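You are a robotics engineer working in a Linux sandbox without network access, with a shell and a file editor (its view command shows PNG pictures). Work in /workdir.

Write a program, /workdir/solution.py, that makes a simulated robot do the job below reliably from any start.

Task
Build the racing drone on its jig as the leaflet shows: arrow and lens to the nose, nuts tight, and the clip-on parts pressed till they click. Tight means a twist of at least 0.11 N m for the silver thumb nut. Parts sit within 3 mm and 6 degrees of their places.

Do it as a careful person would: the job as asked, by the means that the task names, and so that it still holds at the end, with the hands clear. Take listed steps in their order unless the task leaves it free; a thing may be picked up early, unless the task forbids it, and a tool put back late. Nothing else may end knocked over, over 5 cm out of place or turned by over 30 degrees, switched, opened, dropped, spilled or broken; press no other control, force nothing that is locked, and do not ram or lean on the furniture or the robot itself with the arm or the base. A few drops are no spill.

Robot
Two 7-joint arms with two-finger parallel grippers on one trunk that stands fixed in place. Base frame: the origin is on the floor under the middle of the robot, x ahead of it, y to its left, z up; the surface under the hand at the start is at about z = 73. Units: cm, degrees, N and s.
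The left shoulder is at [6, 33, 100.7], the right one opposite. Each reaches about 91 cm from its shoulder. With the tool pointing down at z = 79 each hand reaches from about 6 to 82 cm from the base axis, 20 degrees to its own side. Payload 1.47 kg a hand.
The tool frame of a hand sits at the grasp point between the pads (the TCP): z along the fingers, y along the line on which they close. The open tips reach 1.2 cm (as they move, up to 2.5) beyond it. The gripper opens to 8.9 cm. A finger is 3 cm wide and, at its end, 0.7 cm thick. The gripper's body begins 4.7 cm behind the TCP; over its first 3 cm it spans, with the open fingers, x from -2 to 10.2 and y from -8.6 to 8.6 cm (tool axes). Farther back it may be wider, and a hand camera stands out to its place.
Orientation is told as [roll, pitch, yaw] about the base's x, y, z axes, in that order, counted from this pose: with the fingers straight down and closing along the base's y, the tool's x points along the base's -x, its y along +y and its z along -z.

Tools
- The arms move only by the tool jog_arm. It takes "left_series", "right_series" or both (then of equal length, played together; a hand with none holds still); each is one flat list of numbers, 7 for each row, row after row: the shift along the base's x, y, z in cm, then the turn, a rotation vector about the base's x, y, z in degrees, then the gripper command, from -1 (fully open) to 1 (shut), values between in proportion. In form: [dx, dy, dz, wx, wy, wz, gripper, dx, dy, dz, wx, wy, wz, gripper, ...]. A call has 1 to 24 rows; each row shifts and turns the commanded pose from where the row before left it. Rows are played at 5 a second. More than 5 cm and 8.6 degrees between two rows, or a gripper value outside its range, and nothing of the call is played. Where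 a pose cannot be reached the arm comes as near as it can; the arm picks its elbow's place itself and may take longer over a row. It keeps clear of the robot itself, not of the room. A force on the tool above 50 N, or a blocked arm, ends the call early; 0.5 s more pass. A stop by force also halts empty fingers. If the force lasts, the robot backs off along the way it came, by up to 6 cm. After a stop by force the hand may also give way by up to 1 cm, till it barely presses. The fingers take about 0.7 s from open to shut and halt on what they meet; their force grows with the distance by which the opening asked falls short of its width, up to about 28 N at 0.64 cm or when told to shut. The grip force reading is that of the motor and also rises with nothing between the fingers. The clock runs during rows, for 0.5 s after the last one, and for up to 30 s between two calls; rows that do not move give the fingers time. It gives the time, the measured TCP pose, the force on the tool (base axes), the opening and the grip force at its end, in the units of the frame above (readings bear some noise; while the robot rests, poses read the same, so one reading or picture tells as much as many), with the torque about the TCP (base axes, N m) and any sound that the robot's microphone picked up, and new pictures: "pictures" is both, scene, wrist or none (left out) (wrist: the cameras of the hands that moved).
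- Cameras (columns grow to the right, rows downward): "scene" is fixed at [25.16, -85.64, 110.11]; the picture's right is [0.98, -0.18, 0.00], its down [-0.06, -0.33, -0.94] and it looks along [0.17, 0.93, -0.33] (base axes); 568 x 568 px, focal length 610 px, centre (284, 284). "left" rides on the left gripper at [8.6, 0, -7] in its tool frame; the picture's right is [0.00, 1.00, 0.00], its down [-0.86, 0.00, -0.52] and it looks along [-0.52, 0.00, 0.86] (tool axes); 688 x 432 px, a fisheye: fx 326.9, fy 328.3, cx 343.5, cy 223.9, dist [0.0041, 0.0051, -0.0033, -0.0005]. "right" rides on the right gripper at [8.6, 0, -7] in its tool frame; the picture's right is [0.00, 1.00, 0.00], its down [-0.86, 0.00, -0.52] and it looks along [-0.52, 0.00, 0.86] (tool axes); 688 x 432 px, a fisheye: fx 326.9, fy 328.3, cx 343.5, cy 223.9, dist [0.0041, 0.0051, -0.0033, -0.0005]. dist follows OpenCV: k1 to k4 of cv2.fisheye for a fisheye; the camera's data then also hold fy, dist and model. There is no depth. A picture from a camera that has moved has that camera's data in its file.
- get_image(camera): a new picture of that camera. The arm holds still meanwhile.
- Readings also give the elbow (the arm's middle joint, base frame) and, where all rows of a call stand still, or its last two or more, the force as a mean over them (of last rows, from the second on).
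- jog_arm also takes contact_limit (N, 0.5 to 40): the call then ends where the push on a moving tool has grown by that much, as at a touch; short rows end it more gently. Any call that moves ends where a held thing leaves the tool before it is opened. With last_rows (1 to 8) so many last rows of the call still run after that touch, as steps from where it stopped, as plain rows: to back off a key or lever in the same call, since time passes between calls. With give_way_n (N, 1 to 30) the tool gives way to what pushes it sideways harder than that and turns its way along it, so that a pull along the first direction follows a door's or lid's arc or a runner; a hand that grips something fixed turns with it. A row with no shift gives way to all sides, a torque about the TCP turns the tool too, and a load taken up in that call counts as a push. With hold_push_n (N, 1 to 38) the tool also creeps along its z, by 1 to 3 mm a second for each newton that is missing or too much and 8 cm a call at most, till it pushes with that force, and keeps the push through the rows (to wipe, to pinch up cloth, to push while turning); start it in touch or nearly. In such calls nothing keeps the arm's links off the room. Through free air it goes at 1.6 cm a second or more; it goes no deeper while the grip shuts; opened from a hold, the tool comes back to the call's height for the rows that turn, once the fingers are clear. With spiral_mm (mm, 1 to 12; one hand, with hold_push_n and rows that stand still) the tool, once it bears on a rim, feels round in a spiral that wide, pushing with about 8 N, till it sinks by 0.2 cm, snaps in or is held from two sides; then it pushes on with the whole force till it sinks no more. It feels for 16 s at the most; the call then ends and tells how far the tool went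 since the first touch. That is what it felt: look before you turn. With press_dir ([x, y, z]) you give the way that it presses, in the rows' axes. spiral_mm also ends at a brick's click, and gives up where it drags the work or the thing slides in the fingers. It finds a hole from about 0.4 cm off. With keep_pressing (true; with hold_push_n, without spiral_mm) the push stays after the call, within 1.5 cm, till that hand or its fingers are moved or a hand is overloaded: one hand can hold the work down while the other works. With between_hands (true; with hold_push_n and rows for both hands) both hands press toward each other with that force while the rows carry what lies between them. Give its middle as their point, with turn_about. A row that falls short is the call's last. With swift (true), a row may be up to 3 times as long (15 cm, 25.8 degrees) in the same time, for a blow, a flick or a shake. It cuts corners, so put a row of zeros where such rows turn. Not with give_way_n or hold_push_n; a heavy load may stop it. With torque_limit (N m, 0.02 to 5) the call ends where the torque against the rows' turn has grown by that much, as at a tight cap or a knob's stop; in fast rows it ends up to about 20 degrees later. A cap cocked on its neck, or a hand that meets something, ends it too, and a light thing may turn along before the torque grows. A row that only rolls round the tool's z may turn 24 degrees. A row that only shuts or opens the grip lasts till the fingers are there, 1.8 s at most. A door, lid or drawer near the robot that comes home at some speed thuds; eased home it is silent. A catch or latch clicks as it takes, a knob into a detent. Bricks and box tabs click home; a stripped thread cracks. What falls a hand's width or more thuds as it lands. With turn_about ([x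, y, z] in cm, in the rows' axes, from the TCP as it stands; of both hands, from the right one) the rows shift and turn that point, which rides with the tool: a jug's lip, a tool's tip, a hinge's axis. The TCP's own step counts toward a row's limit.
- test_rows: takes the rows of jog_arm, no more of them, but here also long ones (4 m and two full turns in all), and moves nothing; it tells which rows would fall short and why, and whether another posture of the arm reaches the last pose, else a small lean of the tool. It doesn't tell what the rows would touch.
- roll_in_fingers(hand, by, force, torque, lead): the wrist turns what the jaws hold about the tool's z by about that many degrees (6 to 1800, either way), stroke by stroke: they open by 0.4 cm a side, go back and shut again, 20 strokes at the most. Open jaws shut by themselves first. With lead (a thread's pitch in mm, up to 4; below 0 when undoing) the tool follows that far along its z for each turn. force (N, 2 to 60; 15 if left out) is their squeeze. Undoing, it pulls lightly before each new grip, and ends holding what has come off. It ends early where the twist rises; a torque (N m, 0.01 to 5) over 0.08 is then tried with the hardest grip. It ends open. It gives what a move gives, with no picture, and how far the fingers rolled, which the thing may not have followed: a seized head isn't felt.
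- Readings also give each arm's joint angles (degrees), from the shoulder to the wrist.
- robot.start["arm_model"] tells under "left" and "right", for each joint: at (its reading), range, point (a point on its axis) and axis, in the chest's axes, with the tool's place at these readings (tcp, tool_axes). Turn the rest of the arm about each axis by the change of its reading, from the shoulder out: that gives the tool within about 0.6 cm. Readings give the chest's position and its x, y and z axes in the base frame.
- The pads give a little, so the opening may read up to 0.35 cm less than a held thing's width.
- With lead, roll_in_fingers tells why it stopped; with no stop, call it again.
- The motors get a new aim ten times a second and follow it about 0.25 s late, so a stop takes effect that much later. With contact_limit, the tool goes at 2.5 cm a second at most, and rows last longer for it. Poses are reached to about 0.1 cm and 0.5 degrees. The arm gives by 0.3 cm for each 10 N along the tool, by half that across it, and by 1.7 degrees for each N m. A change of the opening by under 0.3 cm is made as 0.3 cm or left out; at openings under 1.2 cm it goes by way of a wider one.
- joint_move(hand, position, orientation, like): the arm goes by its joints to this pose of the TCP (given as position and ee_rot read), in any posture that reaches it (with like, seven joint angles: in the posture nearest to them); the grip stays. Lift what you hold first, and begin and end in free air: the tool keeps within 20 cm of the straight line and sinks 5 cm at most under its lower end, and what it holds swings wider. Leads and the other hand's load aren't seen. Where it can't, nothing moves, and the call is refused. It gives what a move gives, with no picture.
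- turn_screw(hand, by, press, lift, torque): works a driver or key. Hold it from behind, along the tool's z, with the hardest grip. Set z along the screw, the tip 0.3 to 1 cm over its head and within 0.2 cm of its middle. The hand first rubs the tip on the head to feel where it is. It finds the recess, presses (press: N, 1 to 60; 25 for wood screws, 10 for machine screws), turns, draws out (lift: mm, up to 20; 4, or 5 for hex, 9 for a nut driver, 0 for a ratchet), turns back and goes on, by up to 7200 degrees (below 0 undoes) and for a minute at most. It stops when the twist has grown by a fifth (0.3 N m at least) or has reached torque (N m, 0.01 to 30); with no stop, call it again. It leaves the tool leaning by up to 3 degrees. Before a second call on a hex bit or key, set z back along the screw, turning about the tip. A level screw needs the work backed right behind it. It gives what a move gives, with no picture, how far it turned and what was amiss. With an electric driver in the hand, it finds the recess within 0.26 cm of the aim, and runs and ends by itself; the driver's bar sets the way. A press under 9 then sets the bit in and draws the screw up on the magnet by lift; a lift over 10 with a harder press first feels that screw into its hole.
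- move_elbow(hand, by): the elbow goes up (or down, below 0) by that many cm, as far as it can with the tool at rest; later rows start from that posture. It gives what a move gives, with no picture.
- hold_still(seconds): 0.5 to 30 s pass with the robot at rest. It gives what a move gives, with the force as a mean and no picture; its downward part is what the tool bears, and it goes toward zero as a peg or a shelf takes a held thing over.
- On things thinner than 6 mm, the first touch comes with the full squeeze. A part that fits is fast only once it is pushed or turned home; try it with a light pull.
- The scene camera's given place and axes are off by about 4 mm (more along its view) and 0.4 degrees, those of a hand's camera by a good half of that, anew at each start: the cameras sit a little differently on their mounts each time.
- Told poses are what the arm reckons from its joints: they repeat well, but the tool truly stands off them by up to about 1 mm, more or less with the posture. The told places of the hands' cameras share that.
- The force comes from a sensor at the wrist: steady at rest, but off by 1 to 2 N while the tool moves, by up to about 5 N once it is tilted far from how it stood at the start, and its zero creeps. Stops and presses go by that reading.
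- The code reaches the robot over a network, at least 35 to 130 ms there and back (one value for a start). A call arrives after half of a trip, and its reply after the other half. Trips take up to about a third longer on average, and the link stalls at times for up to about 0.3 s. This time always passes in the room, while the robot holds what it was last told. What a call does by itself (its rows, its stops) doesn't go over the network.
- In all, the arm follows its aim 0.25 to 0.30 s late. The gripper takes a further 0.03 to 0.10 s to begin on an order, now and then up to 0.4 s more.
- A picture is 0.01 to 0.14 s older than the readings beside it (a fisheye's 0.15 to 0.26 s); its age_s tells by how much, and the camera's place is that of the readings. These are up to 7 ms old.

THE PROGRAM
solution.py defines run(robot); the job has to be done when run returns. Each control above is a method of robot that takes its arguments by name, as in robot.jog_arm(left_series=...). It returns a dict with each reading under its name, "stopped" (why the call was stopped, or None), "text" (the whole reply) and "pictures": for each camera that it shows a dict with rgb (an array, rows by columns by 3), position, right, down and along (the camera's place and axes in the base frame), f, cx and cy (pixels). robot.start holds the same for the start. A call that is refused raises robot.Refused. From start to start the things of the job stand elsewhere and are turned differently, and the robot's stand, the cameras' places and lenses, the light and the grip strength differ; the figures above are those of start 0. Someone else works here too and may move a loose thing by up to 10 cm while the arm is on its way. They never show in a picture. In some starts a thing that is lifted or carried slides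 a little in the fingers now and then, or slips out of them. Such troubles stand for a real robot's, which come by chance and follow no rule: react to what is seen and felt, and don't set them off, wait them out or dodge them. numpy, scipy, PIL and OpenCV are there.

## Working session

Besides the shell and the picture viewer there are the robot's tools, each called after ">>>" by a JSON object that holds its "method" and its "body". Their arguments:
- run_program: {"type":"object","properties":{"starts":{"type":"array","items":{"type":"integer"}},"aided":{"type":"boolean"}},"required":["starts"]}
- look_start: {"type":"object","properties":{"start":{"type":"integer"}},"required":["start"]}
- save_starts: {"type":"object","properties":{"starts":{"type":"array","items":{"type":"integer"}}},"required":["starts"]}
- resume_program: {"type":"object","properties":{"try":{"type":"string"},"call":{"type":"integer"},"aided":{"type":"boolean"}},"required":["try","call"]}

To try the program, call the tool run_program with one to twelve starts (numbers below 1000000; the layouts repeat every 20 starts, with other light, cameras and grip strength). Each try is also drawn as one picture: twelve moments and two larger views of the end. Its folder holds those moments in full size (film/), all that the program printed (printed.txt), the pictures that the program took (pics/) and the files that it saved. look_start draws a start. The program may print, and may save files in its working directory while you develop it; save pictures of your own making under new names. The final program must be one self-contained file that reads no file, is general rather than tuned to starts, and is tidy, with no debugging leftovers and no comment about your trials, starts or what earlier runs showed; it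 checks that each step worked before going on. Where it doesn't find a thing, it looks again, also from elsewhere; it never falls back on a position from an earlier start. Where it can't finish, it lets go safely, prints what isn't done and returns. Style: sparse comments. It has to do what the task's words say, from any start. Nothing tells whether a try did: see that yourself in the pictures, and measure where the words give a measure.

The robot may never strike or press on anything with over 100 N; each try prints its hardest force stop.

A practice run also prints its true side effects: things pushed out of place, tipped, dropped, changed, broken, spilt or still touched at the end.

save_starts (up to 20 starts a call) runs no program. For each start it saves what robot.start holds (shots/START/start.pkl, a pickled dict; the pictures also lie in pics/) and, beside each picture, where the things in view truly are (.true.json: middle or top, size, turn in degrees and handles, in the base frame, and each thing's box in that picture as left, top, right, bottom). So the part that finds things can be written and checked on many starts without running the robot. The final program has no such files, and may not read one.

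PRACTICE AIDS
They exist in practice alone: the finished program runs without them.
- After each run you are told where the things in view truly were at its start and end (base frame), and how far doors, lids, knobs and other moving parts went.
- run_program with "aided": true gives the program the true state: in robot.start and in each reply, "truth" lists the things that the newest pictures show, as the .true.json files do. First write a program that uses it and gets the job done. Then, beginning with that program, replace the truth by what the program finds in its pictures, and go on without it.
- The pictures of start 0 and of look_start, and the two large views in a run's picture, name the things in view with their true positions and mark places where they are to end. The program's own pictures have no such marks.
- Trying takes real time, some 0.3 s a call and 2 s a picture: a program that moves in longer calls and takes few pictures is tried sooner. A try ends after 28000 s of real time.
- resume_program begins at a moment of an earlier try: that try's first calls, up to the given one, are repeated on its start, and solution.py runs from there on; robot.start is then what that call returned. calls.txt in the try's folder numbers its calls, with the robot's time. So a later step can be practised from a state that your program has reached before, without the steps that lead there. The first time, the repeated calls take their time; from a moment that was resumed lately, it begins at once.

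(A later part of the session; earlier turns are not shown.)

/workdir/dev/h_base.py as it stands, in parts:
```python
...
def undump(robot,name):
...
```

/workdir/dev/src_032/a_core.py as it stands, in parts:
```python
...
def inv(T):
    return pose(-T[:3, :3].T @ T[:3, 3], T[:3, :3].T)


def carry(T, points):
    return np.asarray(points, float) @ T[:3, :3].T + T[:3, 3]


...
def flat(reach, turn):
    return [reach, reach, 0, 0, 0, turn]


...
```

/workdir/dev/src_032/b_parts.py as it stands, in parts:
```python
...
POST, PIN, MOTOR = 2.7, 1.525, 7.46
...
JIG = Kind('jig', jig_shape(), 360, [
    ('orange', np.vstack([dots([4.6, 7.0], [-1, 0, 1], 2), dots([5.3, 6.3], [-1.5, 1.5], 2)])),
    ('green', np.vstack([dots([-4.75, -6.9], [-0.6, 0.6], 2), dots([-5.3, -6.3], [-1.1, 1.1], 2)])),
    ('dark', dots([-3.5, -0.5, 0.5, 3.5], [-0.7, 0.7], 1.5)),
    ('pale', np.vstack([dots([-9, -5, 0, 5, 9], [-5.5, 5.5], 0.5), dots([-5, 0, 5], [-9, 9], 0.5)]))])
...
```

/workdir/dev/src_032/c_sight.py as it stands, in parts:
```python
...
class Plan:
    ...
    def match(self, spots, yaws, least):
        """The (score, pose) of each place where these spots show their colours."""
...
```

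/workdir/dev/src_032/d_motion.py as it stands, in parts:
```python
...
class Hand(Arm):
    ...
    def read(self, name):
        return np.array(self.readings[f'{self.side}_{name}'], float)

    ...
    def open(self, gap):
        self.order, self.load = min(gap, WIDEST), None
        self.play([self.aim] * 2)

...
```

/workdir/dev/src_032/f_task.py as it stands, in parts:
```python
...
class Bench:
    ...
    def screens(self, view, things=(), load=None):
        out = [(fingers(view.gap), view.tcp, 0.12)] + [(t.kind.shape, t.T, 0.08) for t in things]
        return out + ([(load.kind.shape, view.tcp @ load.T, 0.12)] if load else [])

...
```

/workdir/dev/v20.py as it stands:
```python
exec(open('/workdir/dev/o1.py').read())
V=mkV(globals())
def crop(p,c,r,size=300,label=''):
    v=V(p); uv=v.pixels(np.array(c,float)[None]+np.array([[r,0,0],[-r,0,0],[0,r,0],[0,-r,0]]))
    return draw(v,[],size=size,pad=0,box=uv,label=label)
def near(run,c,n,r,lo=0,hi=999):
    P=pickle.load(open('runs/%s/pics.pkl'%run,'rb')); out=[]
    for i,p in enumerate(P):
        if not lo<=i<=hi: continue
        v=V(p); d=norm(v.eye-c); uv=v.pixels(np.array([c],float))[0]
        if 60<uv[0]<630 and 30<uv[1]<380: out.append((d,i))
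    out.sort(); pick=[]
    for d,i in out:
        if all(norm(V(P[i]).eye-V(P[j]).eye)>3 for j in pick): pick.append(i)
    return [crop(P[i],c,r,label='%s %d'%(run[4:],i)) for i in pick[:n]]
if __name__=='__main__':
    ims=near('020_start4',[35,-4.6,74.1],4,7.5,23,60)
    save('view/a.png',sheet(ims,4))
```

>>> {"method": "run_program", "body": {"starts": [60,61,62,63,64,65,66,67,68,69]}}

```text
start 60: the program ran to its end; ended at 1656 s after 582 calls; force stops 0; side effects: none; picture: runs/032_start60/film.png
truly, at the start (base frame, cm): red motor arm middle [34.0, 32.0, 74.5], turned -77.0 degrees; blue motor arm middle [38.4, -20.7, 74.5], turned 179.0 degrees; red motor arm middle [75.0, 40.7, 74.5], turned -65.0 degrees; blue motor arm middle [40.9, 0.9, 74.5], turned -178.0 degrees; gold clamp plate middle [57.9, 29.1, 74.3], turned -107.0 degrees; green speed board middle [66.2, 39.9, 73.4], turned 169.0 degrees; purple flight board middle [47.5, 30.3, 73.4], turned -33.0 degrees; drone top deck middle [44.7, -13.0, 74.7], turned -179.0 degrees; orange camera pod middle [32.7, 14.6, 74.3], turned 37.0 degrees; green antenna mount middle [32.0, 20.6, 73.9], turned -174.0 degrees; silver thumb nut middle [33.7, 9.7, 73.6], turned -15.0 degrees; silver thumb nut middle [51.8, -0.3, 73.6], turned 22.0 degrees; silver thumb nut middle [52.5, -12.0, 73.6], turned 124.0 degrees; silver thumb nut middle [64.9, -5.7, 73.6], turned 76.0 degrees; yellow clip-in battery middle [63.0, 14.2, 74.6], turned -165.0 degrees; red quick-release propeller middle [44.3, 45.9, 73.8], turned -14.0 degrees
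truly, at the end (base frame, cm): red motor arm middle [53.4, 8.0, 76.2], turned -45.0 degrees; blue motor arm middle [53.3, 18.1, 76.2], turned 47.0 degrees; red motor arm middle [43.3, 17.8, 76.2], turned 139.0 degrees; blue motor arm middle [43.5, 8.1, 76.2], turned -136.0 degrees; gold clamp plate middle [48.4, 13.1, 75.4], turned -90.0 degrees; drone top deck middle [48.4, 13.0, 77.3], turned -90.0 degrees; orange camera pod middle [42.1, 13.0, 76.1], turned -90.0 degrees; green antenna mount middle [54.3, 13.0, 77.7], turned -89.0 degrees; silver thumb nut middle [51.2, 10.3, 79.3], turned -70.0 degrees; silver thumb nut middle [45.8, 10.3, 79.3], turned -16.0 degrees; silver thumb nut middle [45.7, 15.7, 79.3], turned 120.0 degrees; silver thumb nut middle [51.1, 15.7, 79.3], turned 74.0 degrees; yellow clip-in battery middle [48.4, 13.0, 80.3], turned -90.0 degrees; red quick-release propeller middle [55.5, 4.3, 77.9], turned -65.0 degrees; blue quick-release propeller middle [57.2, 21.3, 77.9], turned 54.0 degrees; red quick-release propeller middle [40.6, 21.6, 77.9], turned 140.0 degrees
the red propeller doesn't sit as it should
no red propeller is within reach
no red propeller is within reach
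no red propeller is within reach
no red propeller is within reach
no red propeller is within reach
the red propeller could not be put in
Not done: red propeller

start 61: the program ran to its end; ended at 1566 s after 506 calls; force stops 0; side effects: none; picture: runs/032_start61/film.png
truly, at the start (base frame, cm): red motor arm middle [34.8, 28.9, 74.5], turned 99.0 degrees; blue motor arm middle [35.6, -9.8, 74.5], turned 92.0 degrees; red motor arm middle [42.1, 25.8, 74.5], turned 84.0 degrees; blue motor arm middle [43.8, -9.0, 74.5], turned -113.0 degrees; gold clamp plate middle [65.4, 32.6, 74.3], turned -87.0 degrees; green speed board middle [68.4, -3.0, 73.4], turned 52.0 degrees; purple flight board middle [37.4, 9.1, 73.4], turned 101.0 degrees; drone top deck middle [59.5, -14.5, 74.7], turned -142.0 degrees; orange camera pod middle [39.8, 1.8, 74.3], turned 127.0 degrees; green antenna mount middle [33.3, 18.5, 73.9], turned 46.0 degrees; silver thumb nut middle [71.6, -11.6, 73.6], turned 2.0 degrees; silver thumb nut middle [71.1, -16.4, 73.6], turned -46.0 degrees; silver thumb nut middle [33.1, 0.2, 73.6], turned -145.0 degrees; silver thumb nut middle [40.7, -20.3, 73.6], turned 3.0 degrees; yellow clip-in battery middle [70.4, 21.6, 74.6], turned 177.0 degrees; red quick-release propeller middle [38.6, 44.5, 73.8], turned -69.0 degrees
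truly, at the end (base frame, cm): red motor arm middle [48.5, 12.9, 76.2], turned 137.0 degrees; blue motor arm middle [58.5, 13.0, 76.2], turned 45.0 degrees; red motor arm middle [58.6, 3.1, 76.2], turned -44.0 degrees; blue motor arm middle [48.6, 3.0, 76.2], turned -133.0 degrees; gold clamp plate middle [53.5, 8.0, 75.4], turned -90.0 degrees; green speed board middle [53.5, 8.0, 76.0], turned 90.0 degrees; purple flight board middle [53.5, 8.0, 76.8], turned -90.0 degrees; drone top deck middle [53.5, 8.1, 77.3], turned -90.0 degrees; orange camera pod middle [47.2, 8.0, 76.1], turned -90.0 degrees; green antenna mount middle [59.3, 8.0, 77.7], turned -89.0 degrees; silver thumb nut middle [50.8, 10.7, 79.3], turned 118.0 degrees; silver thumb nut middle [56.2, 5.3, 79.3], turned -58.0 degrees; silver thumb nut middle [50.8, 5.3, 79.3], turned -144.0 degrees; silver thumb nut middle [56.2, 10.7, 79.3], turned -16.0 degrees; yellow clip-in battery middle [53.5, 8.1, 80.3], turned 90.0 degrees; red quick-release propeller middle [44.3, 16.2, 77.9], turned -124.0 degrees
the grip on the nut is amiss
The drone is built.

start 62: the program ran to its end; ended at 1694 s after 582 calls; force stops 0; side effects: none; picture: runs/032_start62/film.png
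truly, at the start (base frame, cm): red motor arm middle [26.4, 17.0, 74.5], turned -64.0 degrees; blue motor arm middle [25.1, -20.7, 74.5], turned -79.0 degrees; red motor arm middle [28.5, 33.2, 74.5], turned 87.0 degrees; blue motor arm middle [34.3, -15.5, 74.5], turned -92.0 degrees; gold clamp plate middle [52.1, 26.6, 74.3], turned -68.0 degrees; green speed board middle [41.4, 29.9, 73.4], turned -108.0 degrees; purple flight board middle [35.3, 19.0, 73.4], turned -32.0 degrees; drone top deck middle [45.8, -14.9, 74.7], turned 89.0 degrees; orange camera pod middle [34.4, 36.6, 74.3], turned -15.0 degrees; green antenna mount middle [25.9, -4.1, 73.9], turned -138.0 degrees; silver thumb nut middle [35.2, -25.0, 73.6], turned -179.0 degrees; silver thumb nut middle [47.7, 15.4, 73.6], turned 157.0 degrees; silver thumb nut middle [25.4, -11.3, 73.6], turned 163.0 degrees; silver thumb nut middle [61.1, -7.8, 73.6], turned -17.0 degrees; yellow clip-in battery middle [60.4, 11.5, 74.6], turned 9.0 degrees; red quick-release propeller middle [35.6, 51.6, 73.8], turned 106.0 degrees
truly, at the end (base frame, cm): red motor arm middle [48.5, -1.9, 76.2], turned -45.0 degrees; blue motor arm middle [48.4, 8.1, 76.2], turned 46.0 degrees; red motor arm middle [38.4, 7.9, 76.2], turned 136.0 degrees; blue motor arm middle [38.6, -2.0, 76.2], turned -134.0 degrees; gold clamp plate middle [43.5, 3.0, 75.4], turned -90.0 degrees; green speed board middle [43.5, 3.0, 76.0], turned -90.0 degrees; purple flight board middle [43.5, 3.0, 76.8], turned -90.0 degrees; drone top deck middle [43.4, 3.0, 77.3], turned 90.0 degrees; orange camera pod middle [37.2, 3.0, 76.1], turned -89.0 degrees; green antenna mount middle [49.3, 3.1, 77.7], turned -89.0 degrees; silver thumb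 nut middle [46.1, 5.7, 79.3], turned 174.0 degrees; silver thumb nut middle [40.8, 0.3, 79.3], turned 75.0 degrees; silver thumb nut middle [46.2, 0.3, 79.3], turned 157.0 degrees; silver thumb nut middle [40.8, 5.7, 79.3], turned -61.0 degrees; yellow clip-in battery middle [43.4, 3.0, 80.3], turned 90.0 degrees; red quick-release propeller middle [36.1, 10.0, 77.9], turned 26.0 degrees
the blue arm slipped out of the fingers
the grip on the nut is amiss
the nut slipped out of the fingers
The drone is built.

start 63: the program ran to its end; ended at 1780 s after 647 calls; force stops 0; side effects: none; picture: runs/032_start63/film.png
truly, at the start (base frame, cm): red motor arm middle [25.5, 0.2, 74.5], turned 89.0 degrees; blue motor arm middle [26.1, -19.0, 74.5], turned -82.0 degrees; red motor arm middle [35.0, 13.9, 74.5], turned 46.0 degrees; blue motor arm middle [34.2, -25.9, 74.5], turned -102.0 degrees; gold clamp plate middle [53.9, 19.5, 74.3], turned -91.0 degrees; green speed board middle [32.0, 26.1, 73.4], turned -60.0 degrees; purple flight board middle [66.2, 15.6, 73.4], turned -150.0 degrees; drone top deck middle [49.2, -27.2, 74.7], turned -25.0 degrees; orange camera pod middle [60.4, 3.4, 74.3], turned -82.0 degrees; green antenna mount middle [46.5, 15.2, 73.9], turned -74.0 degrees; silver thumb nut middle [57.7, -15.0, 73.6], turned 10.0 degrees; silver thumb nut middle [30.7, 2.0, 73.6], turned -157.0 degrees; silver thumb nut middle [48.9, -52.0, 73.6], turned 132.0 degrees; silver thumb nut middle [37.8, -15.3, 73.6], turned -128.0 degrees; yellow clip-in battery middle [46.9, -16.9, 74.6], turned -88.0 degrees; red quick-release propeller middle [36.5, 41.8, 73.8], turned 161.0 degrees
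truly, at the end (base frame, cm): red motor arm middle [48.5, -6.9, 76.2], turned -45.0 degrees; blue motor arm middle [48.4, 3.0, 76.2], turned 46.0 degrees; red motor arm middle [38.4, 2.9, 76.2], turned 137.0 degrees; blue motor arm middle [38.4, -6.8, 76.2], turned -138.0 degrees; gold clamp plate middle [43.5, -2.0, 75.4], turned -91.0 degrees; green speed board middle [43.5, -2.0, 76.0], turned -90.0 degrees; purple flight board middle [43.5, -2.0, 76.8], turned -90.0 degrees; drone top deck middle [43.5, -2.0, 77.3], turned -90.0 degrees; orange camera pod middle [37.2, -2.0, 76.1], turned -90.0 degrees; green antenna mount middle [49.3, -2.0, 77.7], turned -89.0 degrees; silver thumb nut middle [46.2, 0.7, 79.3], turned 6.0 degrees; silver thumb nut middle [40.8, -4.7, 79.3], turned 170.0 degrees; silver thumb nut middle [40.8, 0.7, 79.3], turned 152.0 degrees; silver thumb nut middle [46.2, -4.7, 79.3], turned -165.0 degrees; yellow clip-in battery middle [43.5, -2.0, 80.3], turned -90.0 degrees; red quick-release propeller middle [36.2, 6.5, 77.9], turned 116.0 degrees
the antenna has slid in the fingers
the antenna won't go on
The drone is built.

start 64: the program ran to its end; ended at 1622 s after 530 calls; force stops 0; side effects: none; picture: runs/032_start64/film.png
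truly, at the start (base frame, cm): red motor arm middle [33.4, 34.6, 74.5], turned 82.0 degrees; blue motor arm middle [29.7, -14.0, 74.5], turned -75.0 degrees; red motor arm middle [38.7, 33.8, 74.5], turned 90.0 degrees; blue motor arm middle [41.3, -5.7, 74.5], turned -104.0 degrees; gold clamp plate middle [56.8, 37.3, 74.3], turned -123.0 degrees; green speed board middle [50.9, 28.0, 73.4], turned 147.0 degrees; purple flight board middle [30.8, 16.6, 73.4], turned -49.0 degrees; drone top deck middle [55.4, -14.0, 74.7], turned 15.0 degrees; orange camera pod middle [30.6, 2.0, 74.3], turned -25.0 degrees; green antenna mount middle [43.7, 29.4, 73.9], turned -101.0 degrees; silver thumb nut middle [65.2, 17.7, 73.6], turned 18.0 degrees; silver thumb nut middle [54.4, -0.6, 73.6], turned -112.0 degrees; silver thumb nut middle [58.8, -4.5, 73.6], turned 140.0 degrees; silver thumb nut middle [68.1, -17.4, 73.6], turned -88.0 degrees; yellow clip-in battery middle [67.9, 26.2, 74.6], turned 173.0 degrees; red quick-release propeller middle [36.7, 50.0, 73.8], turned 19.0 degrees
truly, at the end (base frame, cm): red motor arm middle [43.5, 18.0, 76.2], turned 135.0 degrees; blue motor arm middle [53.5, 18.0, 76.2], turned 45.0 degrees; red motor arm middle [53.4, 8.1, 76.2], turned -45.0 degrees; blue motor arm middle [43.5, 8.1, 76.2], turned -135.0 degrees; gold clamp plate middle [48.5, 13.0, 75.4], turned 180.0 degrees; green speed board middle [48.5, 13.0, 76.0], turned 90.0 degrees; purple flight board middle [48.5, 13.0, 76.8], turned -90.0 degrees; drone top deck middle [48.4, 13.0, 77.3], turned 90.0 degrees; orange camera pod middle [42.2, 13.0, 76.1], turned -90.0 degrees; green antenna mount middle [54.3, 13.0, 77.7], turned 90.0 degrees; silver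 thumb nut middle [51.2, 10.3, 79.3], turned -21.0 degrees; silver thumb nut middle [45.8, 10.3, 79.3], turned -149.0 degrees; silver thumb nut middle [51.2, 15.7, 79.3], turned 106.0 degrees; silver thumb nut middle [45.8, 15.7, 79.3], turned -104.0 degrees; yellow clip-in battery middle [48.4, 13.0, 80.3], turned 90.0 degrees; red quick-release propeller middle [56.0, 4.0, 77.9], turned -35.0 degrees
the red arm slipped out of the fingers
The drone is built.

start 65: the program ran to its end; ended at 1603 s after 562 calls; force stops 0; side effects: none; picture: runs/032_start65/film.png
truly, at the start (base frame, cm): red motor arm middle [33.0, 11.1, 74.5], turned 63.0 degrees; blue motor arm middle [40.2, -25.1, 74.5], turned -13.0 degrees; red motor arm middle [45.9, 23.8, 74.5], turned -180.0 degrees; blue motor arm middle [35.0, -15.0, 74.5], turned -97.0 degrees; gold clamp plate middle [61.7, 29.1, 74.3], turned -104.0 degrees; green speed board middle [43.7, 30.0, 73.4], turned -7.0 degrees; purple flight board middle [63.2, 18.6, 73.4], turned -61.0 degrees; drone top deck middle [46.9, -9.8, 74.7], turned -41.0 degrees; orange camera pod middle [30.1, 1.8, 74.3], turned 17.0 degrees; green antenna mount middle [31.9, 23.1, 73.9], turned 168.0 degrees; silver thumb nut middle [66.5, -5.9, 73.6], turned 87.0 degrees; silver thumb nut middle [28.8, -11.9, 73.6], turned 42.0 degrees; silver thumb nut middle [30.4, -6.0, 73.6], turned -31.0 degrees; silver thumb nut middle [48.8, -21.9, 73.6], turned 19.0 degrees; yellow clip-in battery middle [63.2, 10.0, 74.6], turned 176.0 degrees; red quick-release propeller middle [42.2, 50.0, 73.8], turned -19.0 degrees
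truly, at the end (base frame, cm): red motor arm middle [43.4, 12.9, 76.2], turned 136.0 degrees; blue motor arm middle [53.4, 13.0, 76.2], turned 46.0 degrees; red motor arm middle [53.5, 3.1, 76.2], turned -44.0 degrees; blue motor arm middle [43.5, 3.1, 76.2], turned -135.0 degrees; gold clamp plate middle [48.5, 8.0, 75.4], turned -90.0 degrees; green speed board middle [48.5, 8.0, 76.0], turned -90.0 degrees; purple flight board middle [48.5, 8.0, 76.8], turned -90.0 degrees; drone top deck middle [48.5, 8.0, 77.3], turned -90.0 degrees; orange camera pod middle [42.1, 8.0, 76.1], turned -89.0 degrees; green antenna mount middle [54.3, 8.1, 77.7], turned -89.0 degrees; silver thumb nut middle [45.8, 5.3, 79.3], turned 81.0 degrees; silver thumb nut middle [51.2, 10.8, 79.3], turned 62.0 degrees; silver thumb nut middle [51.2, 5.4, 79.3], turned -39.0 degrees; silver thumb nut middle [45.8, 10.7, 79.3], turned 10.0 degrees; yellow clip-in battery middle [48.5, 8.0, 80.3], turned 91.0 degrees; red quick-release propeller middle [39.5, 15.1, 77.9], turned -62.0 degrees
the nut slipped out of the fingers
the battery won't go on
The drone is built.

start 66: the program ran to its end; ended at 1564 s after 520 calls; force stops 0; side effects: none; picture: runs/032_start66/film.png
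truly, at the start (base frame, cm): red motor arm middle [45.7, 20.5, 74.5], turned -175.0 degrees; blue motor arm middle [26.7, -14.5, 74.5], turned 70.0 degrees; red motor arm middle [33.4, 25.5, 74.5], turned 54.0 degrees; blue motor arm middle [35.3, -18.3, 74.5], turned -71.0 degrees; gold clamp plate middle [57.2, 29.2, 74.3], turned -76.0 degrees; green speed board middle [25.2, 18.3, 73.4], turned 180.0 degrees; purple flight board middle [59.3, 13.5, 73.4], turned 87.0 degrees; drone top deck middle [51.0, -16.6, 74.7], turned 78.0 degrees; orange camera pod middle [26.5, 7.7, 74.3], turned 49.0 degrees; green antenna mount middle [45.1, -9.2, 73.9], turned 175.0 degrees; silver thumb nut middle [28.0, 0.6, 73.6], turned 143.0 degrees; silver thumb nut middle [67.6, -18.6, 73.6], turned -13.0 degrees; silver thumb nut middle [31.8, 13.6, 73.6], turned -127.0 degrees; silver thumb nut middle [66.3, -14.5, 73.6], turned -141.0 degrees; yellow clip-in battery middle [56.8, -6.4, 74.6], turned -120.0 degrees; red quick-release propeller middle [29.8, 41.1, 73.8], turned -98.0 degrees
truly, at the end (base frame, cm): red motor arm middle [48.5, 3.1, 76.2], turned -44.0 degrees; blue motor arm middle [48.3, 13.1, 76.2], turned 46.0 degrees; red motor arm middle [38.3, 12.8, 76.2], turned 139.0 degrees; blue motor arm middle [38.5, 3.1, 76.2], turned -136.0 degrees; gold clamp plate middle [43.5, 8.0, 75.4], turned -90.0 degrees; drone top deck middle [43.5, 8.0, 77.3], turned 90.0 degrees; orange camera pod middle [37.2, 8.0, 76.1], turned -90.0 degrees; green antenna mount middle [49.3, 8.1, 77.7], turned -180.0 degrees; silver thumb nut middle [46.2, 5.4, 79.3], turned 133.0 degrees; silver thumb nut middle [40.8, 10.8, 79.3], turned 46.0 degrees; silver thumb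 nut middle [40.8, 5.4, 79.3], turned -172.0 degrees; silver thumb nut middle [46.2, 10.8, 79.3], turned -113.0 degrees; yellow clip-in battery middle [43.5, 8.0, 80.3], turned -90.0 degrees; red quick-release propeller middle [50.8, 1.0, 77.9], turned -155.0 degrees; blue quick-release propeller middle [36.3, 0.7, 77.9], turned 80.0 degrees; red quick-release propeller middle [35.5, 16.7, 77.9], turned 147.0 degrees
the nut slipped out of the fingers
The drone is built.

start 67: the program ran to its end; ended at 1550 s after 496 calls; force stops 0; side effects: none; picture: runs/032_start67/film.png
truly, at the start (base frame, cm): red motor arm middle [30.0, 30.9, 74.5], turned -108.0 degrees; blue motor arm middle [29.8, -3.5, 74.5], turned -81.0 degrees; red motor arm middle [39.1, 27.9, 74.5], turned -117.0 degrees; blue motor arm middle [43.2, -7.1, 74.5], turned -180.0 degrees; gold clamp plate middle [54.2, 26.1, 74.3], turned -89.0 degrees; green speed board middle [64.5, 22.9, 73.4], turned 68.0 degrees; purple flight board middle [63.9, 1.5, 73.4], turned 23.0 degrees; drone top deck middle [39.1, -15.1, 74.7], turned -161.0 degrees; orange camera pod middle [30.1, 17.5, 74.3], turned 97.0 degrees; green antenna mount middle [53.4, -3.3, 73.9], turned -6.0 degrees; silver thumb nut middle [58.2, -11.6, 73.6], turned -36.0 degrees; silver thumb nut middle [65.0, -20.8, 73.6], turned -96.0 degrees; silver thumb nut middle [66.5, -15.7, 73.6], turned 53.0 degrees; silver thumb nut middle [63.0, -7.0, 73.6], turned -156.0 degrees; yellow clip-in battery middle [53.5, 38.5, 74.6], turned 161.0 degrees; red quick-release propeller middle [33.2, 49.6, 73.8], turned -179.0 degrees
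truly, at the end (base frame, cm): red motor arm middle [43.4, 12.9, 76.2], turned 136.0 degrees; blue motor arm middle [53.3, 13.1, 76.2], turned 47.0 degrees; red motor arm middle [53.5, 3.1, 76.2], turned -44.0 degrees; blue motor arm middle [43.6, 3.0, 76.2], turned -134.0 degrees; gold clamp plate middle [48.5, 8.0, 75.4], turned -90.0 degrees; green speed board middle [48.5, 8.0, 76.0], turned 91.0 degrees; purple flight board middle [48.5, 8.0, 76.8], turned -89.0 degrees; drone top deck middle [48.5, 8.0, 77.3], turned -89.0 degrees; orange camera pod middle [42.2, 8.0, 76.1], turned -89.0 degrees; green antenna mount middle [54.3, 8.0, 77.7], turned -89.0 degrees; silver thumb nut middle [51.2, 5.3, 79.3], turned -41.0 degrees; silver thumb nut middle [45.8, 10.7, 79.3], turned -99.0 degrees; silver thumb nut middle [51.2, 10.7, 79.3], turned 98.0 degrees; silver thumb nut middle [45.8, 5.3, 79.3], turned -160.0 degrees; yellow clip-in battery middle [48.5, 8.0, 80.3], turned 91.0 degrees; red quick-release propeller middle [57.4, 0.9, 77.9], turned 117.0 degrees
The drone is built.

start 68: the program ran to its end; ended at 1482 s after 472 calls; force stops 0; side effects: none; picture: runs/032_start68/film.png
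truly, at the start (base frame, cm): red motor arm middle [25.9, 31.4, 74.5], turned 86.0 degrees; blue motor arm middle [24.0, -4.6, 74.5], turned 81.0 degrees; red motor arm middle [37.5, 31.7, 74.5], turned 113.0 degrees; blue motor arm middle [31.0, -16.9, 74.5], turned -88.0 degrees; gold clamp plate middle [56.0, 26.4, 74.3], turned -78.0 degrees; green speed board middle [60.8, 15.9, 73.4], turned -85.0 degrees; purple flight board middle [46.8, 29.2, 73.4], turned -146.0 degrees; drone top deck middle [65.7, -16.5, 74.7], turned -129.0 degrees; orange camera pod middle [40.3, -7.3, 74.3], turned 144.0 degrees; green antenna mount middle [25.2, 21.0, 73.9], turned 59.0 degrees; silver thumb nut middle [56.4, -0.6, 73.6], turned -32.0 degrees; silver thumb nut middle [48.9, 22.9, 73.6], turned -112.0 degrees; silver thumb nut middle [26.5, -15.5, 73.6], turned -65.0 degrees; silver thumb nut middle [50.4, -6.7, 73.6], turned -53.0 degrees; yellow clip-in battery middle [28.1, 6.5, 74.6], turned -86.0 degrees; red quick-release propeller middle [34.4, 46.8, 73.8], turned 139.0 degrees
truly, at the end (base frame, cm): red motor arm middle [38.5, 12.9, 76.2], turned 136.0 degrees; blue motor arm middle [48.4, 13.0, 76.2], turned 46.0 degrees; red motor arm middle [48.5, 3.0, 76.2], turned -44.0 degrees; blue motor arm middle [38.6, 3.0, 76.2], turned -134.0 degrees; gold clamp plate middle [43.5, 8.0, 75.4], turned -90.0 degrees; green speed board middle [43.5, 8.0, 76.0], turned 90.0 degrees; purple flight board middle [43.5, 8.0, 76.8], turned -90.0 degrees; drone top deck middle [43.5, 8.0, 77.3], turned -90.0 degrees; orange camera pod middle [37.2, 8.0, 76.1], turned -90.0 degrees; green antenna mount middle [49.3, 8.0, 77.7], turned -88.0 degrees; silver thumb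 nut middle [40.8, 5.3, 79.3], turned -33.0 degrees; silver thumb nut middle [46.2, 5.3, 79.3], turned -176.0 degrees; silver thumb nut middle [40.8, 10.7, 79.3], turned -82.0 degrees; silver thumb nut middle [46.2, 10.7, 79.3], turned -56.0 degrees; yellow clip-in battery middle [43.5, 8.0, 80.3], turned -90.0 degrees; red quick-release propeller middle [52.6, 0.3, 77.9], turned 85.0 degrees
The drone is built.

start 69: the program ran to its end; ended at 1657 s after 556 calls; force stops 0; side effects: none; picture: runs/032_start69/film.png
truly, at the start (base frame, cm): red motor arm middle [52.1, 32.4, 74.5], turned 69.0 degrees; blue motor arm middle [46.7, -8.4, 74.5], turned -109.0 degrees; red motor arm middle [47.8, 5.7, 74.5], turned 55.0 degrees; blue motor arm middle [53.6, -12.3, 74.5], turned -87.0 degrees; gold clamp plate middle [73.0, 29.0, 74.3], turned -93.0 degrees; green speed board middle [60.7, 26.8, 73.4], turned 65.0 degrees; purple flight board middle [80.8, 21.4, 73.4], turned 92.0 degrees; drone top deck middle [71.4, -10.5, 74.7], turned -88.0 degrees; orange camera pod middle [54.7, 21.8, 74.3], turned 8.0 degrees; green antenna mount middle [43.3, 31.2, 73.9], turned 52.0 degrees; silver thumb nut middle [63.3, -7.6, 73.6], turned -67.0 degrees; silver thumb nut middle [59.4, -15.8, 73.6], turned 159.0 degrees; silver thumb nut middle [61.7, -22.7, 73.6], turned 49.0 degrees; silver thumb nut middle [79.8, 1.4, 73.6], turned -75.0 degrees; yellow clip-in battery middle [80.0, 10.8, 74.6], turned 99.0 degrees; red quick-release propeller middle [53.3, 49.8, 73.8], turned -83.0 degrees
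truly, at the end (base frame, cm): red motor arm middle [58.5, 13.0, 76.2], turned 136.0 degrees; blue motor arm middle [68.5, 13.0, 76.2], turned 46.0 degrees; red motor arm middle [68.6, 3.2, 76.2], turned -44.0 degrees; blue motor arm middle [58.7, 3.0, 76.2], turned -133.0 degrees; gold clamp plate middle [63.6, 8.0, 75.4], turned -90.0 degrees; green speed board middle [63.5, 8.0, 76.0], turned 90.0 degrees; purple flight board middle [63.5, 8.0, 76.8], turned -90.0 degrees; drone top deck middle [63.5, 8.1, 77.3], turned -90.0 degrees; orange camera pod middle [57.2, 8.0, 76.1], turned -90.0 degrees; green antenna mount middle [69.3, 8.0, 77.7], turned 90.0 degrees; silver thumb nut middle [60.8, 5.3, 79.3], turned -115.0 degrees; silver thumb nut middle [66.2, 10.7, 79.3], turned 112.0 degrees; silver thumb nut middle [60.8, 10.7, 79.3], turned 42.0 degrees; silver thumb nut middle [66.2, 5.3, 79.3], turned -89.0 degrees; yellow clip-in battery middle [63.5, 8.1, 80.3], turned 90.0 degrees; red quick-release propeller middle [54.4, 16.3, 77.9], turned -125.0 degrees
the nut slipped out of the fingers
The drone is built.
```

```bash
cd /workdir; grep -n "TROUBLE" runs/032_start60/log.txt | head -2; n=$(grep -n "TROUBLE" runs/032_start60/log.txt | head -1 | cut -d: -f1); sed -n "$((n-48)),$((n))p" runs/032_start60/log.txt | cut -c1-220
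```

```text
744:# TROUBLE the red propeller doesn't sit as it should
767:# TROUBLE no red propeller is within reach
423 right jog_arm {'right_series': 2} -> [56.3  21.54 80.48] [   1.    10.4 -104.5] F[-0.5 -0.8  2.9] M[ 0.06 -0.02 -0.01] gap 1.91 
424 right jog_arm {'right_series': 4} -> [56.31 21.51 86.15] [   0.9   10.4 -104.5] F[ 0.1 -0.8  0.1] M[0.12 0.03 0.01] gap 1.91 
425 right jog_arm {'right_series': 2} -> [56.32 21.51 86.15] [   0.9   10.4 -104.5] F[-0.2 -0.8  0.2] M[ 0.12 -0.01  0.  ] gap 8.88 
426 pic 95
# check sup 0.78/278 [ 0.11  0.37  0.09  0.08  0.16 -0.88]
# STATE s18.pkl call 426
# step red propeller left 0
427 right jog_arm {'right_series': 2} -> [56.29 21.49 88.44] [   1.    10.5 -104.5] F[ 0.  -1.  -0.1] M[0.17 0.02 0.01] gap 8.88 
428 right joint_move {} -> [ 21.94 -60.02 108.99] [   0.1    0.  -179.9] F[ 0.1 -1.3  0.8] M[0.21 0.03 0.  ] gap 8.88 
429 left joint_move {} -> [59.73 60.49 88.27] [  0.    0.1 156.1] F[ 1.1  0.7 -0.3] M[-0.09  0.22  0.01] gap 8.88 
430 pic 96
# spot red propeller score 1.02 sup 0.80 [59.63 60.43 73.02] 96.2
431 left jog_arm {'left_series': 5, 'contact_limit': 8} -> [59.62 60.43 79.76] [  0.1   0.  156.1] F[ 1.1  0.7 -0.2] M[-0.09  0.23  0.01] gap 2.37 
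432 left jog_arm {'left_series': 8, 'contact_limit': 3} -> [59.62 60.47 76.26] [  0.1   0.  156.1] F[ 1.   0.6 -0.2] M[-0.08  0.22  0.01] gap 2.37 
433 left jog_arm {'left_series': 2} -> [59.62 60.47 76.29] [  0.1   0.  156.1] F[ 1.   0.7 -0.3] M[-0.1   0.2   0.01] gap 2.37 
434 left jog_arm {'left_series': 2} -> [59.62 60.47 76.28] [  0.1   0.  156.1] F[ 1.1  0.7 -0.4] M[-0.09  0.22  0.01] gap 1.40 
# grip gap 1.40 [-0.03 -0.01  0.02 -0.05 -0.09  0.13]
435 pic 97
# load sup 0.79/146 [ 0.02 -0.01  0.01  0.04  0.15 -0.01] sup 0.83/147 [ 0.02 -0.01  0.01 -0.06  0.52  0.03]
436 left jog_arm {'left_series': 21} -> [40.44 21.02 83.1 ] [  0.2  -0.2 104.8] F[ 1.1  0.4 -0.5] M[-0.04  0.23  0.01] gap 1.40 
437 pic 98
# load sup 0.86/147 [ 0.   -0.01  0.   -0.15  0.    0.03] sup 0.88/146 [ 0.   -0.01  0.   -0.28 -0.03 -0.02]
# jig sup 0.79/233 [ 0.06 -0.03 -0.02  0.01 -0.02 -0.01]
# host sup 0.20/158 [-0.01  0.1  -0.01 -0.01  0.02  0.39]
438 left jog_arm {'left_series': 3, 'contact_limit': 8} -> [40.32 20.95 81.57] [  0.2  -0.2 105.3] F[ 1.1  0.6 -0.4] M[-0.08  0.21  0.01] gap 1.40 
# aligned [-0.06  0.02  1.31  0.16  0.15  0.13]
439 left jog_arm {'left_series': 12, 'contact_limit': 5} -> [40.35 20.92 81.11] [  0.2  -0.2 105.3] F[ 1.2  0.5 -0.2] M[-0.06  0.23  0.01] gap 1.40 stopped in row 5 (left hand): TOUCH
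# lowered [-0.06 -0.02  0.85  0.16  0.15  0.13] [ 1.2  0.5 -0.2]
440 left jog_arm {'left_series': 12, 'hold_push_n': 10, 'press_dir': [0, 0, -1], 'spiral_mm': 3} -> [40.07 20.53 80.43] [ -0.2  -0.3 104.8] F[1.  0.6 0.4] M[-0.04  0.23  0.02] gap 1.36 stopped in row 12 (left hand): it s
    the left tool went since the first touch: [-0.33, -0.37, -0.66]
# felt [-0.51 -0.1   0.17  0.05 -0.25 -0.37] [1.  0.6 0.4]
441 left jog_arm {'left_series': 12, 'hold_push_n': 15, 'press_dir': [-0.22773494400948274, 0.08342856038940334, -0.9701425001443906]} -> [40.14 20.52 80.41] [ -0.3  -0.3 104.8] F[-3.   1.9 18.2] M[-0.02  0.43  0.01] gap
# pressed 15 0 [-0.46 -0.16  0.15 -0.   -0.33 -0.37] [-3.   1.9 18.2]
442 left jog_arm {'left_series': 12, 'hold_push_n': 24, 'press_dir': [-0.22773494400948274, 0.08342856038940334, -0.9701425001443906]} -> [40.13 20.51 80.3 ] [ -0.4  -0.2 104.7] F[-5.2  1.6 25.2] M[-0.03  0.44  0.  ] gap
    heard: snap | {'stopped': None, 'clock': 1475.2, 'heard': 'snap'}
# pressed 24 1 [-0.47 -0.17  0.04 -0.14 -0.37 -0.47] [-5.2  1.6 25.2]
443 left jog_arm {'left_series': 12, 'hold_push_n': 2, 'press_dir': [-0.22773494400948274, 0.08342856038940334, -0.9701425001443906]} -> [40.1  20.54 80.32] [ -0.3  -0.3 104.8] F[0.3 0.5 2.5] M[-0.06  0.16 -0.01] gap 1.3
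444 left jog_arm {'left_series': 2} -> [40.17 20.55 80.33] [ -0.3  -0.4 104.8] F[2.1 0.9 2.7] M[-0.06  0.25 -0.01] gap 1.96 
445 left jog_arm {'left_series': 4} -> [40.1  20.53 85.95] [ -0.3  -0.3 104.8] F[ 1.2  0.7 -0.3] M[-0.09  0.23  0.  ] gap 1.96 
446 left jog_arm {'left_series': 2} -> [40.1  20.53 85.95] [ -0.3  -0.3 104.8] F[ 1.   0.7 -0.3] M[-0.08  0.21  0.01] gap 8.83 
447 pic 99
# check sup 0.82/272 [-0.43 -0.09  0.13  0.15  0.01 -5.22]
448 left jog_arm {'left_series': 18} -> [40.4  21.06 88.17] [   0.    -0.1 -139.5] F[ 1.2  0.6 -0.4] M[-0.08  0.24  0.  ] gap 8.83 
449 pic 100
# check sup 0.73/280 [-0.47 -0.08  0.14 -0.18  0.   -5.21]
450 left jog_arm {'left_series': 18} -> [40.38 21.05 88.17] [ -0.2   0.  100.5] F[ 1.1  0.6 -0.3] M[-0.08  0.23  0.  ] gap 8.83 
451 pic 101
# check sup 0.77/278 [-0.42 -0.04  0.08  0.14  0.04 -5.14]
# TROUBLE the red propeller doesn't sit as it should
```

View /workdir/runs/032_start60/film.png

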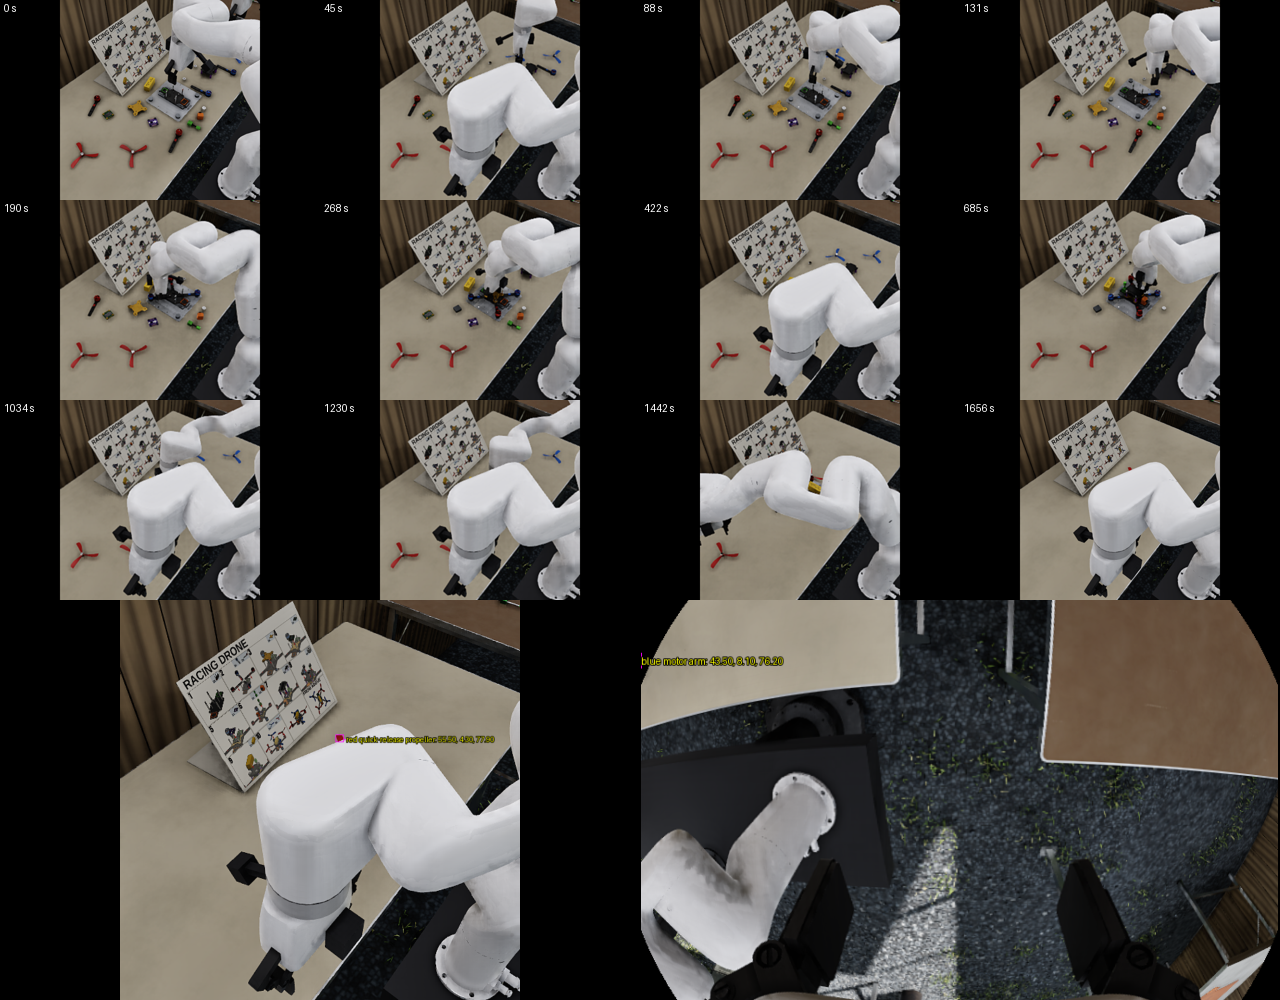

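```bash
cd /workdir; cat dev/o1.py | head -20; cat > dev/v33.py <<'E'
exec(open('/workdir/dev/v20.py').read().split("if __name__")[0])
import re
for run in sys.argv[1:]:
    P=pickle.load(open('runs/%s/pics.pkl'%run,'rb')); L=open('runs/%s/log.txt'%run).read().split('\n')
    tag={}; cur=''; prev=''; pic=None
    for l in L:
        if l.startswith('# step'): cur=' '.join(l.split()[2:-2])
        m=re.match(r'\d+ pic (\d+)',l)
        if m: pic=int(m[1])
        if l.startswith('# check'): tag[pic]=cur
    print('==',run); n=0
    for i in sorted(tag):
        n+=1
        try: b=undump(None,'runs/%s/s%d.pkl'%(run,min(n,18)))
        except Exception: break
        v=V(P[i]); hand=[h for h in b.hands if h.side==P[i]['hand']][0]
        jig=b.match(JIG.shape,v,hand.jig,[.12,.12,.08,.12,.12,.2],flat(.2,0),b.screens(v,b.built)).T
        out=[]
        for s in b.steps[:4]:
            if not s.part: continue
            g=jig@s.goals[0]
            f=b.match(s.kind.shape,v,g,[.05,.05,.03,.3,.3,3],[0,0,0,0,0,6],b.screens(v,[t for t in b.built if t is not s.part]))
            d=carry(inv(g)@f.T,[MOTOR,0,0])
            out.append('%5.2f'%d[1] if f.support>.45 and f.count>40 else '  -  ')
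        print('%3d %-15s %s'%(i,tag[i],P[i]['hand'][0]),' '.join(out))
E
timeout 550 python dev/v33.py 032_start60 032_start66 032_start63
```

```text
import sys,os; sys.path.insert(0,'/workdir/dev')
from dv import *
loadsrc(globals())
os.chdir('/tmp'); exec(open('/workdir/dev/h_base.py').read()); os.chdir('/workdir')
== 032_start60
 24 blue arm        l -0.01
 28 red arm         l -0.00  0.04
 32 blue arm        l   -    0.04  0.01
 36 red arm         l -0.01   -    0.03 -0.03
 40 clamp plate     l -0.02  0.03  0.02  0.01
 44 speed board     l -0.00  0.03 -0.01 -0.06
 48 flight board    l -0.00  0.04  0.03  0.01
 55 antenna         l -0.06   -    0.03 -0.04
 59 camera pod      r  0.01  0.05  0.09 -0.03
 63 deck            l -0.02  0.05  0.05 -0.05
 67 nut             l -0.13 -0.08   -    0.58
 71 nut             l -0.21 -0.20  0.34  0.51
 75 nut             r -0.15 -0.11  0.41  0.64
 79 nut             r -0.09 -0.08  0.32  0.61
 83 battery         l -0.14 -0.09  0.36  0.63
 87 blue propeller  r -0.19   -     -    0.62
 91 red propeller   l -0.29 -0.07  0.22   -  
 95 blue propeller  r   -   -0.15  0.43  0.55
 99 red propeller   l   -     -    0.37  0.57
100 red propeller   l -0.14 -0.12  0.38  0.60
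101 red propeller   l   -     -    0.36  0.58
== 032_start66
 23 blue arm        r  0.01
 27 red arm         r  0.06  0.05
 31 blue arm        l   -    0.07 -0.14
 35 red arm         l  0.01   -   -0.12 -0.07
 39 clamp plate     l  0.00  0.07 -0.16 -0.06
 43 speed board     r  0.01  0.05 -0.10  0.02
 47 flight board    l  0.01  0.06 -0.14 -0.06
 55 antenna         r   -    0.08 -0.11   -  
 59 camera pod      r  0.04  0.11 -0.07 -0.00
 63 deck            r  0.03  0.08 -0.07 -0.04
 67 nut             r -0.11  0.21  0.23  0.52
 71 nut             l -0.07  0.11  0.29  0.57
 77 nut             l -0.04  0.17  0.19  0.53
 91 nut             r -0.08  0.17  0.29  0.59
 95 battery         r -0.06  0.19  0.24  0.56
 99 blue propeller  r -0.26  0.05  0.15   -  
103 red propeller   l -0.24  0.06   -    0.46
107 blue propeller  r -0.13  0.12  0.08   -  
111 red propeller   l  0.00   -    0.15  0.54
== 032_start63
 24 blue arm        r -0.00
 28 red arm         r  0.02  0.15
 34 blue arm        l   -    0.21  0.04
 38 red arm         l -0.02   -    0.01  0.21
 42 clamp plate     l -0.03  0.13  0.03  0.22
 46 speed board     r -0.01  0.14 -0.04  0.22
 52 flight board    r -0.02  0.14  0.02  0.23
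 83 antenna         l   -     -   -0.04  0.14
 89 camera pod      l -0.32  0.27  0.17  0.14
 93 deck            r -0.31  0.28  0.16  0.12
 97 nut             l -0.33  0.22  0.19  0.35
101 nut             r -0.43  0.19  0.32  0.34
105 nut             r -0.37  0.18  0.26  0.36
109 nut             r -0.33  0.21  0.23  0.35
113 battery         r -0.36  0.13  0.18  0.34
117 blue propeller  r -0.31  0.18  0.16   -  
121 red propeller   l -0.30  0.33   -    0.33
125 blue propeller  r   -    0.01  0.06  0.44
129 red propeller   l   -    0.21  0.12  0.22
```

```bash
cd /workdir; for s in 60 66 64; do n=$(grep -n "step nut" runs/032_start$s/log.txt | head -1 | cut -d: -f1); echo "== $s"; sed -n "$((n+10)),$((n+45))p" runs/032_start$s/log.txt | awk '/aligned/{f=1} f{print} /rolled [0-9]/&&/^#/{exit}' | grep -v "^    " | cut -c1-260 | sed 's/{[^}]*}//'; done; grep -m2 -A1 "roll_in" runs/032_start60/log.txt | cut -c1-600
```

```text
== 60
# aligned [-0.03  0.02  1.67 -0.07  0.22  0.19]
271 left jog_arm  -> [45.81 10.3  82.24] [ 0.  -0.4 90. ] F[0.5 0.8 0.1] M[-0.09  0.13  0.02] gap 1.68 stopped in row 12 (left hand): TOUCH
# lowered [-0.01  0.01  0.57 -0.17  0.12  0.19] [0.5 0.8 0.1]
272 left roll_in_fingers  -> [45.86 10.26 81.98] [ -0.3  -0.7 -10.7] F[ 0.6  0.2 -0.3] M[-0.03  0.12  0.01] gap 2.60 
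273 left roll_in_fingers  -> [45.8  10.29 81.69] [ -0.4  -0.7 -11.5] F[ 0.9  0.4 -0.2] M[-0.05  0.16  0.01] gap 2.60 
274 left roll_in_fingers  -> [45.79 10.25 81.65] [ -0.5   0.3 101. ] F[ 0.9  0.2 -0.2] M[-0.03  0.17  0.01] gap 2.60 the twist at the wrist rose to the torque asked for
275 left roll_in_fingers  -> [45.79 10.24 81.64] [-0.3  0.4 96.9] F[ 0.9  0.4 -0.2] M[-0.06  0.16  0.01] gap 2.60 the twist at the wrist rose to the torque asked for
# rolled 2208.0
== 66
# aligned [ 0.03  0.04  1.65  0.04 -0.06  0.11]
274 right jog_arm  -> [40.75  5.35 82.19] [   0.1    0.2 -179.8] F[ 0.4 -0.1  0.1] M[0.02 0.01 0.02] gap 1.79 stopped in row 12 (right hand): TOUCH
# lowered [ 0.02  0.04  0.54  0.04 -0.16  0.11] [ 0.4 -0.1  0.1]
275 right roll_in_fingers  -> [40.77  5.28 81.99] [ 0.8  0.  39.8] F[ 0.1 -0.1 -0.3] M[0.01 0.01 0.02] gap 2.80 
276 right roll_in_fingers  -> [40.89  5.28 81.84] [ 0.7 -0.4 39.6] F[ 0.2 -0.4 -0.3] M[0.06 0.04 0.03] gap 2.80 
277 right roll_in_fingers  -> [40.77  5.36 81.83] [ -0.4  -0.6 123.7] F[0.1 0.  0.1] M[0.01 0.02 0.03] gap 2.59 the twist at the wrist rose to the torque asked for
278 right roll_in_fingers  -> [40.69  5.38 81.84] [ -0.3  -0.6 119.6] F[ 0.9 -0.1 -0.3] M[0.   0.15 0.02] gap 2.59 the twist at the wrist rose to the torque asked for
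# rolled 2235.0
== 64
# aligned [-0.05  0.04  1.65  0.06  0.18 -0.03]
311 left jog_arm  -> [45.8  10.28 82.21] [ 0.3 -0.3 59.7] F[-0.5  0.7  0. ] M[-0.01 -0.04 -0.04] gap 1.76 stopped in row 12 (left hand): TOUCH
# lowered [-0.02  0.03  0.48  0.06  0.18 -0.13] [-0.5  0.7  0. ]
312 left roll_in_fingers  -> [45.79 10.35 81.82] [ -0.3  -0.8 -10.6] F[-0.3  0.1 -0.3] M[-0.03 -0.03 -0.02] gap 2.69 
313 left roll_in_fingers  -> [45.76 10.34 81.63] [-1.  -0.1 33. ] F[-0.3  0.5 -0.2] M[-0.08 -0.04 -0.03] gap 2.59 
314 left roll_in_fingers  -> [45.78 10.35 81.61] [ -0.3   0.7 105.5] F[-0.2  0.3 -0.4] M[-0.05 -0.02 -0.03] gap 2.59 the twist at the wrist rose to the torque asked for
315 left roll_in_fingers  -> [45.79 10.38 81.62] [-0.1  0.7 98. ] F[-0.3  0.5 -0.5] M[-0.09 -0.03 -0.02] gap 2.59 the twist at the wrist rose to the torque asked for
# rolled 2186.0
272 left roll_in_fingers {'by': 1800, 'force': 15, 'torque': 0.16, 'lead': 0.8} -> [45.86 10.26 81.98] [ -0.3  -0.7 -10.7] F[ 0.6  0.2 -0.3] M[-0.03  0.12  0.01] gap 2.60 
    fingers rolled: 1000.0 | strokes: 7 | {'stopped': None, 'clock': 582.5, 'fingers rolled': 1000.0, 'strokes': 7}
273 left roll_in_fingers {'by': 1800, 'force': 15, 'torque': 0.16, 'lead': 0.8} -> [45.8  10.29 81.69] [ -0.4  -0.7 -11.5] F[ 0.9  0.4 -0.2] M[-0.05  0.16  0.01] gap 2.60 
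    fingers rolled: 1080.0 | strokes: 7 | {'stopped': None, 'clock': 650.6, 'fingers rolled': 1080.0, 'strokes': 7}
```

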